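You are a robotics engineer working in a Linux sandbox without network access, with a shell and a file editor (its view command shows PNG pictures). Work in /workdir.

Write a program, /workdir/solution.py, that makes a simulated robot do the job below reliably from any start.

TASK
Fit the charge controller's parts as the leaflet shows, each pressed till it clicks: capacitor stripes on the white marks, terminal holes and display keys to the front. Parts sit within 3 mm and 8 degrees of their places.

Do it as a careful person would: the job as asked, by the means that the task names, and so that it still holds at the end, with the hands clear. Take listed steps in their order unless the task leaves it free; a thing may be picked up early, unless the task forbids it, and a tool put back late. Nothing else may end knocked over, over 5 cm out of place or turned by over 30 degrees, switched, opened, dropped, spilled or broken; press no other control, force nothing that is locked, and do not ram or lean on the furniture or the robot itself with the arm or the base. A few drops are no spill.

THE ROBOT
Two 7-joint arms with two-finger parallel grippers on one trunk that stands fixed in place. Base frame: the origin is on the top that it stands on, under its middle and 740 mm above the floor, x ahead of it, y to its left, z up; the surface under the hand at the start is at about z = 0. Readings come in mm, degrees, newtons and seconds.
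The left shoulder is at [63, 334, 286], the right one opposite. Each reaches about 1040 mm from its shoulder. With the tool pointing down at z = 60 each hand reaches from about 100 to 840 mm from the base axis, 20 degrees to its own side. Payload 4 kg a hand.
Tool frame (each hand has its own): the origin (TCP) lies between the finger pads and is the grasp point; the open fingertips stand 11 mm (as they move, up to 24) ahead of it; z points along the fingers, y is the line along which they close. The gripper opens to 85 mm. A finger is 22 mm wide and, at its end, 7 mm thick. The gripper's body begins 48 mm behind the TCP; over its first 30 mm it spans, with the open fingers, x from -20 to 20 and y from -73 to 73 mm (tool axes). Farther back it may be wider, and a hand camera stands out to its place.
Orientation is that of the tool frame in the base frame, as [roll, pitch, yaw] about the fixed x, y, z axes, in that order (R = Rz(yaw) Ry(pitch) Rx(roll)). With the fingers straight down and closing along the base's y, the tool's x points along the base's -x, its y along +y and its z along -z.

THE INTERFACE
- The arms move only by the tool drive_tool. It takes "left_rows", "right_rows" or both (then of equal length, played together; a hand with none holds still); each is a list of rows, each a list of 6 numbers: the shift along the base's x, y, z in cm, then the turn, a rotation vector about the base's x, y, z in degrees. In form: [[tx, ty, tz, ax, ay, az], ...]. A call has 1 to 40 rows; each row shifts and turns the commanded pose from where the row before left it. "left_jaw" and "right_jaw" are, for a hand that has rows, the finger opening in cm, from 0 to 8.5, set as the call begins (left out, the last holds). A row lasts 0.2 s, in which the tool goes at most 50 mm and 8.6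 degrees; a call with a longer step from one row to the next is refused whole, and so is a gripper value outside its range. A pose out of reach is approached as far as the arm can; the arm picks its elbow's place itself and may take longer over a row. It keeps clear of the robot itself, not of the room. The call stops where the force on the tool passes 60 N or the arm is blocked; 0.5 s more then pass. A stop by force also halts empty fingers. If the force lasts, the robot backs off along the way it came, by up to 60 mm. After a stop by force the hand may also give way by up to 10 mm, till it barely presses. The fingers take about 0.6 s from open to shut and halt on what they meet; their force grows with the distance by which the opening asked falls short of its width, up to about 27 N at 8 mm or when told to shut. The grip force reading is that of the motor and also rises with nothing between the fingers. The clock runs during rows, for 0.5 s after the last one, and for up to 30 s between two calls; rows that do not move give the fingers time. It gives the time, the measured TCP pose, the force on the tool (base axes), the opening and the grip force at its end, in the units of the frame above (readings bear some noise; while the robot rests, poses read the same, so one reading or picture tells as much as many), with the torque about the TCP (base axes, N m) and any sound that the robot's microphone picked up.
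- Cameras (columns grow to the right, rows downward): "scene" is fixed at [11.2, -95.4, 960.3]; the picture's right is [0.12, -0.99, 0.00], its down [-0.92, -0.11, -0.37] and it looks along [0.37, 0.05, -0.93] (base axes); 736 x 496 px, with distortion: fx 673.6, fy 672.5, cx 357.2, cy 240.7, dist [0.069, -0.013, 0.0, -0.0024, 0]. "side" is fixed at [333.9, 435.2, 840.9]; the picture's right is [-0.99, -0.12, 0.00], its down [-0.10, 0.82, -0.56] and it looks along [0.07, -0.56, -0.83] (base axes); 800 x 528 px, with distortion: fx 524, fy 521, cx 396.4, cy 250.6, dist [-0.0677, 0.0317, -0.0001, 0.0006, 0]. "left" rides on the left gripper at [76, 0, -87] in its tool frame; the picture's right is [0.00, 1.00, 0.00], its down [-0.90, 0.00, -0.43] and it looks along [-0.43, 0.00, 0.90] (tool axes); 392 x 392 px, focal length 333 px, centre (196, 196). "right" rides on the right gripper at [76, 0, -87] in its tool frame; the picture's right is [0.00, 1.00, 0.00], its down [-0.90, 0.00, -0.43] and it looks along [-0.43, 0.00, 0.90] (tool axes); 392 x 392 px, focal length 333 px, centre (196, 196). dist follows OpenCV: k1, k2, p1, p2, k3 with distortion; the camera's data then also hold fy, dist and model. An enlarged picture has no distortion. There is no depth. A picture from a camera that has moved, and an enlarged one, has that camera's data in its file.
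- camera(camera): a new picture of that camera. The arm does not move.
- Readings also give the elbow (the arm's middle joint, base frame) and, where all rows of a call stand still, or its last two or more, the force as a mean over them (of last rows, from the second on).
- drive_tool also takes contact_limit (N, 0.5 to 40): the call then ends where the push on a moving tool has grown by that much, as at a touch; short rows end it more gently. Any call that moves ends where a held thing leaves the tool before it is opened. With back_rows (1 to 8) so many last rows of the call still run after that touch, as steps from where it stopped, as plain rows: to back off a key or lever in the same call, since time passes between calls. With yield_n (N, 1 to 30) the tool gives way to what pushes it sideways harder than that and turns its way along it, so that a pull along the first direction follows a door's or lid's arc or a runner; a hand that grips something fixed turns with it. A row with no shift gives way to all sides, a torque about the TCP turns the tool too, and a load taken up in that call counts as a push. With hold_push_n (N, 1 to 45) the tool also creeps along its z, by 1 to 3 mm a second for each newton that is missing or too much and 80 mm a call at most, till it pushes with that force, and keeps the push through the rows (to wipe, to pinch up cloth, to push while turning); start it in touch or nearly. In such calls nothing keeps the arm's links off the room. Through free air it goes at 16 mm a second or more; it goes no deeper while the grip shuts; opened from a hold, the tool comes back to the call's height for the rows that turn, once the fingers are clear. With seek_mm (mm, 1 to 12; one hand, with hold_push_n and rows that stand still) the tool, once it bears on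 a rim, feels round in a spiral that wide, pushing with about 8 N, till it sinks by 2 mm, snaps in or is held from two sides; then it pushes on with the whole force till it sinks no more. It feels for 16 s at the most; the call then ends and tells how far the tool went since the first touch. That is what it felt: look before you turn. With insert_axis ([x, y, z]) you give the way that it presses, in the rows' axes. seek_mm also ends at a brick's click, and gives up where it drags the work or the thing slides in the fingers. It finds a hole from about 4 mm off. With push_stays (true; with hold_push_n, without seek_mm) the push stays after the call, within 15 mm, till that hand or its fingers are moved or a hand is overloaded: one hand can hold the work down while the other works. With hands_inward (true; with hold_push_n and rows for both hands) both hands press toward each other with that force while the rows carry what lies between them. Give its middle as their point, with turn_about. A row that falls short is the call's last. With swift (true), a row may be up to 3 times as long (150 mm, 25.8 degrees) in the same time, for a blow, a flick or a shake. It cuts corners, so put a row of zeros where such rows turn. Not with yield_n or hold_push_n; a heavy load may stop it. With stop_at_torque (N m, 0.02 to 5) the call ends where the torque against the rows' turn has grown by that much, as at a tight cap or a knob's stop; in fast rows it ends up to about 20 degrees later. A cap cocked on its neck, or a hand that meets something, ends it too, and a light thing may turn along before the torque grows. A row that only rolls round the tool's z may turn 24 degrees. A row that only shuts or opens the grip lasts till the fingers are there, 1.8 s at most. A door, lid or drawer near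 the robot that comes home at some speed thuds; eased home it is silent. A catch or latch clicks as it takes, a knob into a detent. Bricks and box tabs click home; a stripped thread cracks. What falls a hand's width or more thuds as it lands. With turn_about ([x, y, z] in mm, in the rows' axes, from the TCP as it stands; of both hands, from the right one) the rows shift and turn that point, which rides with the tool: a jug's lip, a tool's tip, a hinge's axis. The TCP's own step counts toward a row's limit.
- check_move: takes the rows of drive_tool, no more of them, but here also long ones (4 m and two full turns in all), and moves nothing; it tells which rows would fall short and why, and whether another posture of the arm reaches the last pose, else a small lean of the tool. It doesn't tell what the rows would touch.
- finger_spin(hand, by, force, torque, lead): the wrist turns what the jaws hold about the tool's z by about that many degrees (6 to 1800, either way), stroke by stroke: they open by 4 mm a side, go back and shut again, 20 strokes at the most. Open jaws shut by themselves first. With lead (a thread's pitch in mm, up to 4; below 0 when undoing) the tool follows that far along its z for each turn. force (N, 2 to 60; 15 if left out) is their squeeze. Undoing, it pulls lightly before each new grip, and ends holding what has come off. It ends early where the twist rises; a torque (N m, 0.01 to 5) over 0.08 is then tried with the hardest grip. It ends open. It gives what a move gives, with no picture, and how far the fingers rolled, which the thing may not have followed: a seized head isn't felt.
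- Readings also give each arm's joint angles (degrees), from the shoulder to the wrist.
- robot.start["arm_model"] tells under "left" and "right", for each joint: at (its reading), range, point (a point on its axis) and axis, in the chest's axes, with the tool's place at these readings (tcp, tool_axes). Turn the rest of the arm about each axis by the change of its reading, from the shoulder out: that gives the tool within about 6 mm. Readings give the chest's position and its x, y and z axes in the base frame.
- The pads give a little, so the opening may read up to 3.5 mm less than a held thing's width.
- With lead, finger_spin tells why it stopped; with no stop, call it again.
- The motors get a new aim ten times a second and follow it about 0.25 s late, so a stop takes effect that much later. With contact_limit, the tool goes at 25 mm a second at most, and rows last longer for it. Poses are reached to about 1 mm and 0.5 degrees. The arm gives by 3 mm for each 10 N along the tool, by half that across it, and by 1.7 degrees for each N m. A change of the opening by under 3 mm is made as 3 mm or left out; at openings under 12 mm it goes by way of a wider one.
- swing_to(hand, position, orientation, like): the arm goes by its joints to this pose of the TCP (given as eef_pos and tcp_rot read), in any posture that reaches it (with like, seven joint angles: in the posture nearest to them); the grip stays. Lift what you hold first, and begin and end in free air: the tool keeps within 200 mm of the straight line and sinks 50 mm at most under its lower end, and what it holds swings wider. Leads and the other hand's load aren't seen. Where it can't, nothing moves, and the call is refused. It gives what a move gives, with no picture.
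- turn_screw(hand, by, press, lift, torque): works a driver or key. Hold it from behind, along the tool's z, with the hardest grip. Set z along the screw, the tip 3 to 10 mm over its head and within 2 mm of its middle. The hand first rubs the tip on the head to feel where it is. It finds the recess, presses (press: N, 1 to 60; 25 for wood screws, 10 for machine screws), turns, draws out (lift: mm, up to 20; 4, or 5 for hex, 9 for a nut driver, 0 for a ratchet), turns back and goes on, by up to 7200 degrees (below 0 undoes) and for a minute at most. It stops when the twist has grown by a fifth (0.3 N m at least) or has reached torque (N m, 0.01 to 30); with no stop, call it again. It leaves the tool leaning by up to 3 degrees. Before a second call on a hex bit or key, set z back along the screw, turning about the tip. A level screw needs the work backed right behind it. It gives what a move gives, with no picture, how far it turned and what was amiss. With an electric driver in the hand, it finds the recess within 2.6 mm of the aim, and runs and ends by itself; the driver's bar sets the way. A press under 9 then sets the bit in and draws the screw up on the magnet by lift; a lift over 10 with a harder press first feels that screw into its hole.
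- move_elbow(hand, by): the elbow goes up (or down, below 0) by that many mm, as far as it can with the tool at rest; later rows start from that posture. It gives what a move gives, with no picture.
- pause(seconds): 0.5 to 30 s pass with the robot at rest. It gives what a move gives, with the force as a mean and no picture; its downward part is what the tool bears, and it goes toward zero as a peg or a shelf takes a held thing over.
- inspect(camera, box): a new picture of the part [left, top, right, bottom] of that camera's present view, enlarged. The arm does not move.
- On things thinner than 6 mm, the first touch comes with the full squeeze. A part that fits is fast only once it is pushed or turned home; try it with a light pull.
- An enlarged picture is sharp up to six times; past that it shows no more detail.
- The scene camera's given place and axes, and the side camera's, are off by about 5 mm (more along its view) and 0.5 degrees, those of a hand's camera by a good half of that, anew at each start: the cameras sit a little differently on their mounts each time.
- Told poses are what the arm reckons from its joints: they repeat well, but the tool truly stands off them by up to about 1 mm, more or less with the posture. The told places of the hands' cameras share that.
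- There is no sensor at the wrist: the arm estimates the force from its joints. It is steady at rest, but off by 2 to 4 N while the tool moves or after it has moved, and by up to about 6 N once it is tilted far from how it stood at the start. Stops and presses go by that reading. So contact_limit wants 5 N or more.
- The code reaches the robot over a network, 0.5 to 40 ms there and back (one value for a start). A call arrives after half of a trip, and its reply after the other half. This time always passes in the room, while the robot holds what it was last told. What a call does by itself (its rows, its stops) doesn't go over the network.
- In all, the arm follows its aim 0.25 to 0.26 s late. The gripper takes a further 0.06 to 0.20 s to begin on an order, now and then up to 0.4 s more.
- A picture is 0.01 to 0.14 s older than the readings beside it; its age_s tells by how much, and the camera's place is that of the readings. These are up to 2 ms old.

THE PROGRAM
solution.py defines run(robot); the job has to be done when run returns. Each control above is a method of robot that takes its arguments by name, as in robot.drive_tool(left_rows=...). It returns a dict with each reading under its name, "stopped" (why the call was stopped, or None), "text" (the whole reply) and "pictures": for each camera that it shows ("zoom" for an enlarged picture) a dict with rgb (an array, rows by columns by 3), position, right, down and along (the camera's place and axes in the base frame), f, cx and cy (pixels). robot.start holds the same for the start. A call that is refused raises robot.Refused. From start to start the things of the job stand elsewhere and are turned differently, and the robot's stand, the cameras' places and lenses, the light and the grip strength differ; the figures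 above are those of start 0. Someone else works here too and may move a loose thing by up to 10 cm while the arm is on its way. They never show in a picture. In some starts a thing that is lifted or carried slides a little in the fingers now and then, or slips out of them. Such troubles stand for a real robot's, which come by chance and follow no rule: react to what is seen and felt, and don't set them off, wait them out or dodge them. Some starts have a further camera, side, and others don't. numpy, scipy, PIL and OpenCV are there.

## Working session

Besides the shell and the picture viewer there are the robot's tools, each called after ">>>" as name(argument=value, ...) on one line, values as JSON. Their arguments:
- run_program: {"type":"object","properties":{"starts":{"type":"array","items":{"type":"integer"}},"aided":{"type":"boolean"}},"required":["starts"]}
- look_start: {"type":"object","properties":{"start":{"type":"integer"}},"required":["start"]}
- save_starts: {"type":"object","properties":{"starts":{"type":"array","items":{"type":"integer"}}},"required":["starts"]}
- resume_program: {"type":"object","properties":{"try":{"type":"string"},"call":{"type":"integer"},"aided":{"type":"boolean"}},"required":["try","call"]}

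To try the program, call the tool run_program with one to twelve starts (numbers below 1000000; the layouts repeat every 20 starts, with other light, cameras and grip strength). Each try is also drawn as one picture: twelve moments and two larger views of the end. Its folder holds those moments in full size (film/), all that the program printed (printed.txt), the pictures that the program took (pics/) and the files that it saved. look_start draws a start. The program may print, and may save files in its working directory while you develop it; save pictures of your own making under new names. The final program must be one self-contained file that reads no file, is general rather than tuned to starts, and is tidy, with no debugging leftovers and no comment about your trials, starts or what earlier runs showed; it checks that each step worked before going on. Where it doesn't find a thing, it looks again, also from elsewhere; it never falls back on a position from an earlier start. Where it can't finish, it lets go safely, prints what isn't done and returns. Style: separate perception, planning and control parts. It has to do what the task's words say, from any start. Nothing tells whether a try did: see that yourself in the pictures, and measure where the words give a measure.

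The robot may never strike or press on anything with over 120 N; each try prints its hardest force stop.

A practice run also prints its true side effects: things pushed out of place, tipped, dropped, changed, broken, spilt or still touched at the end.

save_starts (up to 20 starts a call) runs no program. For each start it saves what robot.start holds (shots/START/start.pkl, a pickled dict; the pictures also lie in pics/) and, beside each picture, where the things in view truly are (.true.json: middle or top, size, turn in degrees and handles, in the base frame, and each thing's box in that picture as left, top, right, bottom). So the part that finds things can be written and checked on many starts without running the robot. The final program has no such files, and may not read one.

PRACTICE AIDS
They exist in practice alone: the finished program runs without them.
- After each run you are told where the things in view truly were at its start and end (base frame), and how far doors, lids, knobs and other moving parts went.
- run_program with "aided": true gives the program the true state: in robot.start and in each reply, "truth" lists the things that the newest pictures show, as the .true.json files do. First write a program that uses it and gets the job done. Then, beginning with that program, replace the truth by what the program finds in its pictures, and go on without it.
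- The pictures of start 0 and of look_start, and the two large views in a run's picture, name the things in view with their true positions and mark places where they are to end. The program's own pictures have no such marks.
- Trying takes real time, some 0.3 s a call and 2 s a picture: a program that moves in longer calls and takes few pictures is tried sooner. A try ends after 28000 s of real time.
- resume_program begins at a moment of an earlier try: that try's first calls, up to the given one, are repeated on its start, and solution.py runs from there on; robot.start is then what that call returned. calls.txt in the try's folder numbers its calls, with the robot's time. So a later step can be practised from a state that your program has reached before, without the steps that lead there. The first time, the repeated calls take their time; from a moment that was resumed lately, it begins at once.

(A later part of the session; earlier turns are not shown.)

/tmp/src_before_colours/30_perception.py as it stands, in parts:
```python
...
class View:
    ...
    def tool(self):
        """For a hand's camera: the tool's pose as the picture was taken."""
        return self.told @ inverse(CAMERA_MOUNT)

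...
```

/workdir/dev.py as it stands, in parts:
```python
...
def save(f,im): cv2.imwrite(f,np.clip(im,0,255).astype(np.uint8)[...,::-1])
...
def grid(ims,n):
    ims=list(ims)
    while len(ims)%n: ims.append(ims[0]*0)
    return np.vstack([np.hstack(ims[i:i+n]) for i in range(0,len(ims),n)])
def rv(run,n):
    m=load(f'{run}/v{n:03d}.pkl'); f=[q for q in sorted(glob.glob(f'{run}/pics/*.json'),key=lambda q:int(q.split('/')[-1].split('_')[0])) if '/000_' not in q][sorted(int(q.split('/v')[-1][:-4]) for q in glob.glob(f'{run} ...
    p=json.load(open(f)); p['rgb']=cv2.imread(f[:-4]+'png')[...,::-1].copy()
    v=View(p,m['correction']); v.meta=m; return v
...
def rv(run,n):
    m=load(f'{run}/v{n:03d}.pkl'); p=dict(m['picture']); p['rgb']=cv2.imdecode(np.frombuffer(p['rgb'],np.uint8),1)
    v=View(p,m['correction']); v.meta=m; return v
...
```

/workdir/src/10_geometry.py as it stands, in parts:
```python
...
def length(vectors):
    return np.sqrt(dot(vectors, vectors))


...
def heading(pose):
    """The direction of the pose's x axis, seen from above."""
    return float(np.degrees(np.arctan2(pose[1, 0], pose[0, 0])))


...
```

View /workdir/pics/a.png

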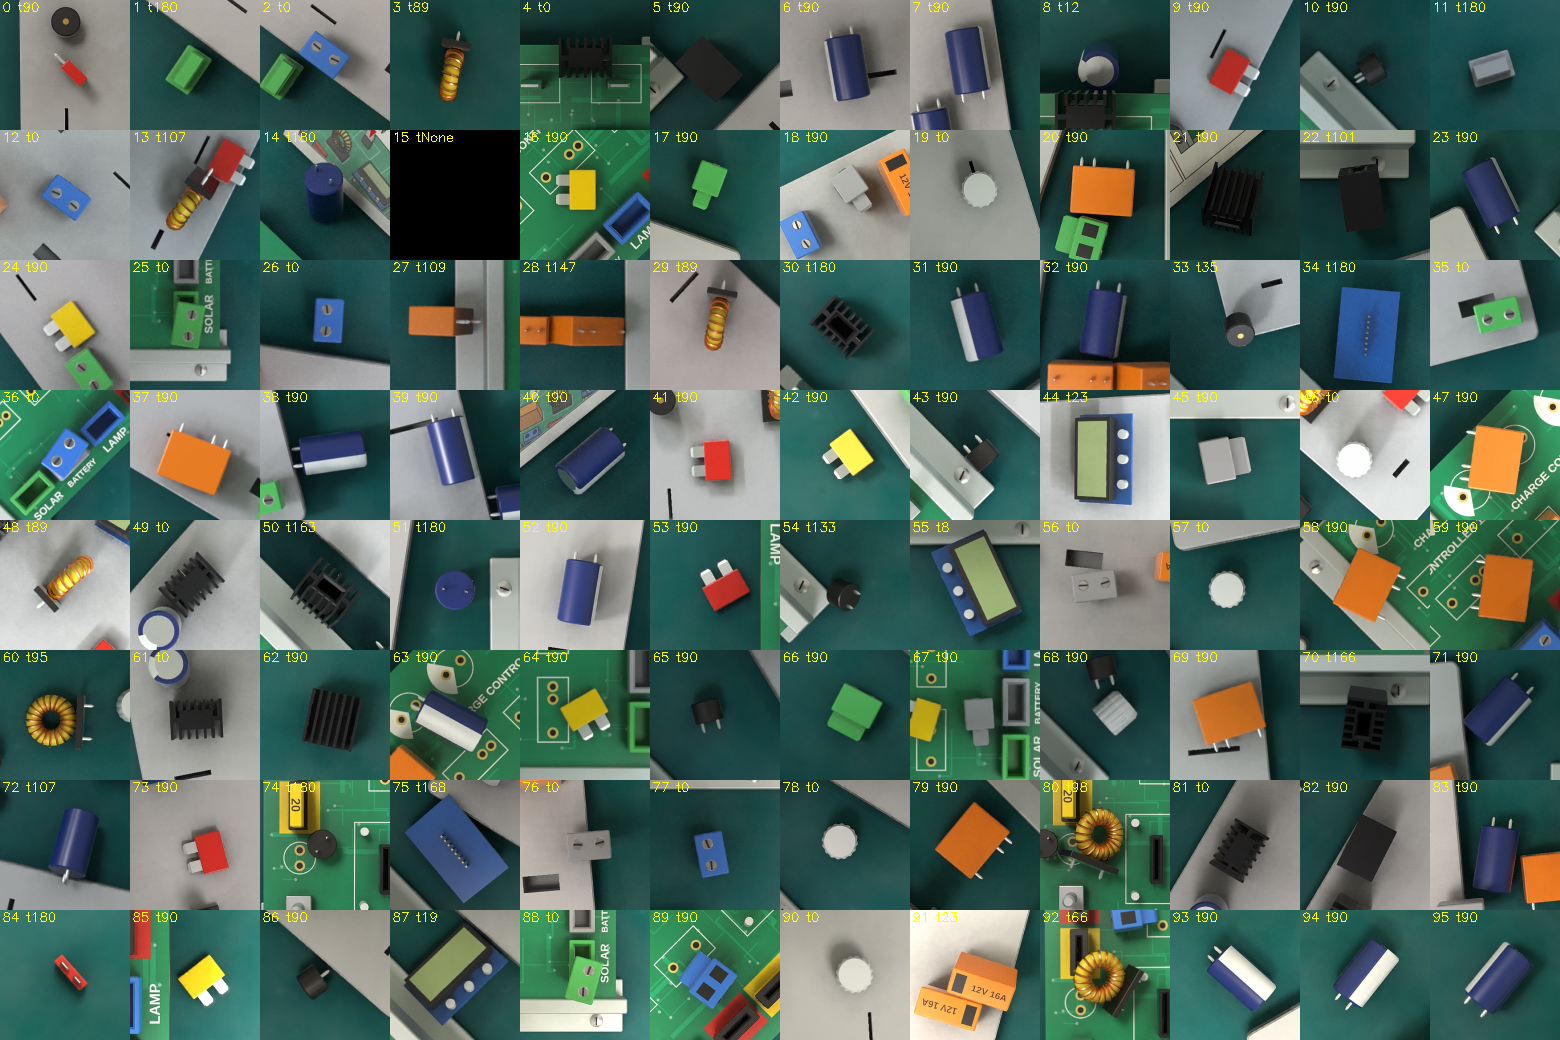

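```bash
cd /workdir && cat > w3.py <<'E'
exec(open('dev.py').read())
ims=[]
for run,n in (('017_start57',390),('017_start57',397),('017_start57',403),('017_start57',436),('017_start56',317),('017_start55',305)):
    while not glob.glob(f'runs/{run}/v{n}.pkl'): n+=1
    v=rv('runs/'+run,n); t=v.meta['truth']
    if isinstance(t,dict): t=sum([x for x in t.values() if isinstance(x,list)],[])
    print(n,v.tool[:3,3],heading(v.tool),[(e['centre'],e['yaw']) for e in t if 'capa' in e['name'] and length(np.array(e['centre'])-v.tool[:3,3])<35])
    ims.append(cv2.resize(np.clip(v.rgb*1.2,0,255),(520,520),interpolation=cv2.INTER_CUBIC))
save('pics/a.png',grid(ims,3))
E
python3 w3.py
```

```text
390 [472.08 173.91  45.69] 91.7487398754189 [([473.0, 175.0, 25.0], 91.0)]
397 [376.14 -13.92  77.35] -89.73846514828406 [([377.0, -12.0, 57.0], -101.0)]
403 [376.05 -15.25  74.35] -92.45677916779003 [([377.0, -13.0, 54.0], -104.0)]
440 [375.87 -15.03  67.56] -92.5125695061328 [([377.0, -13.0, 47.0], -104.0)]
317 [377.81  17.82  77.14] -89.82377490653253 [([377.0, 18.0, 56.0], -90.0)]
305 [376.22  16.77  78.36] -89.84410278882457 [([377.0, 20.0, 56.0], -90.0)]
```

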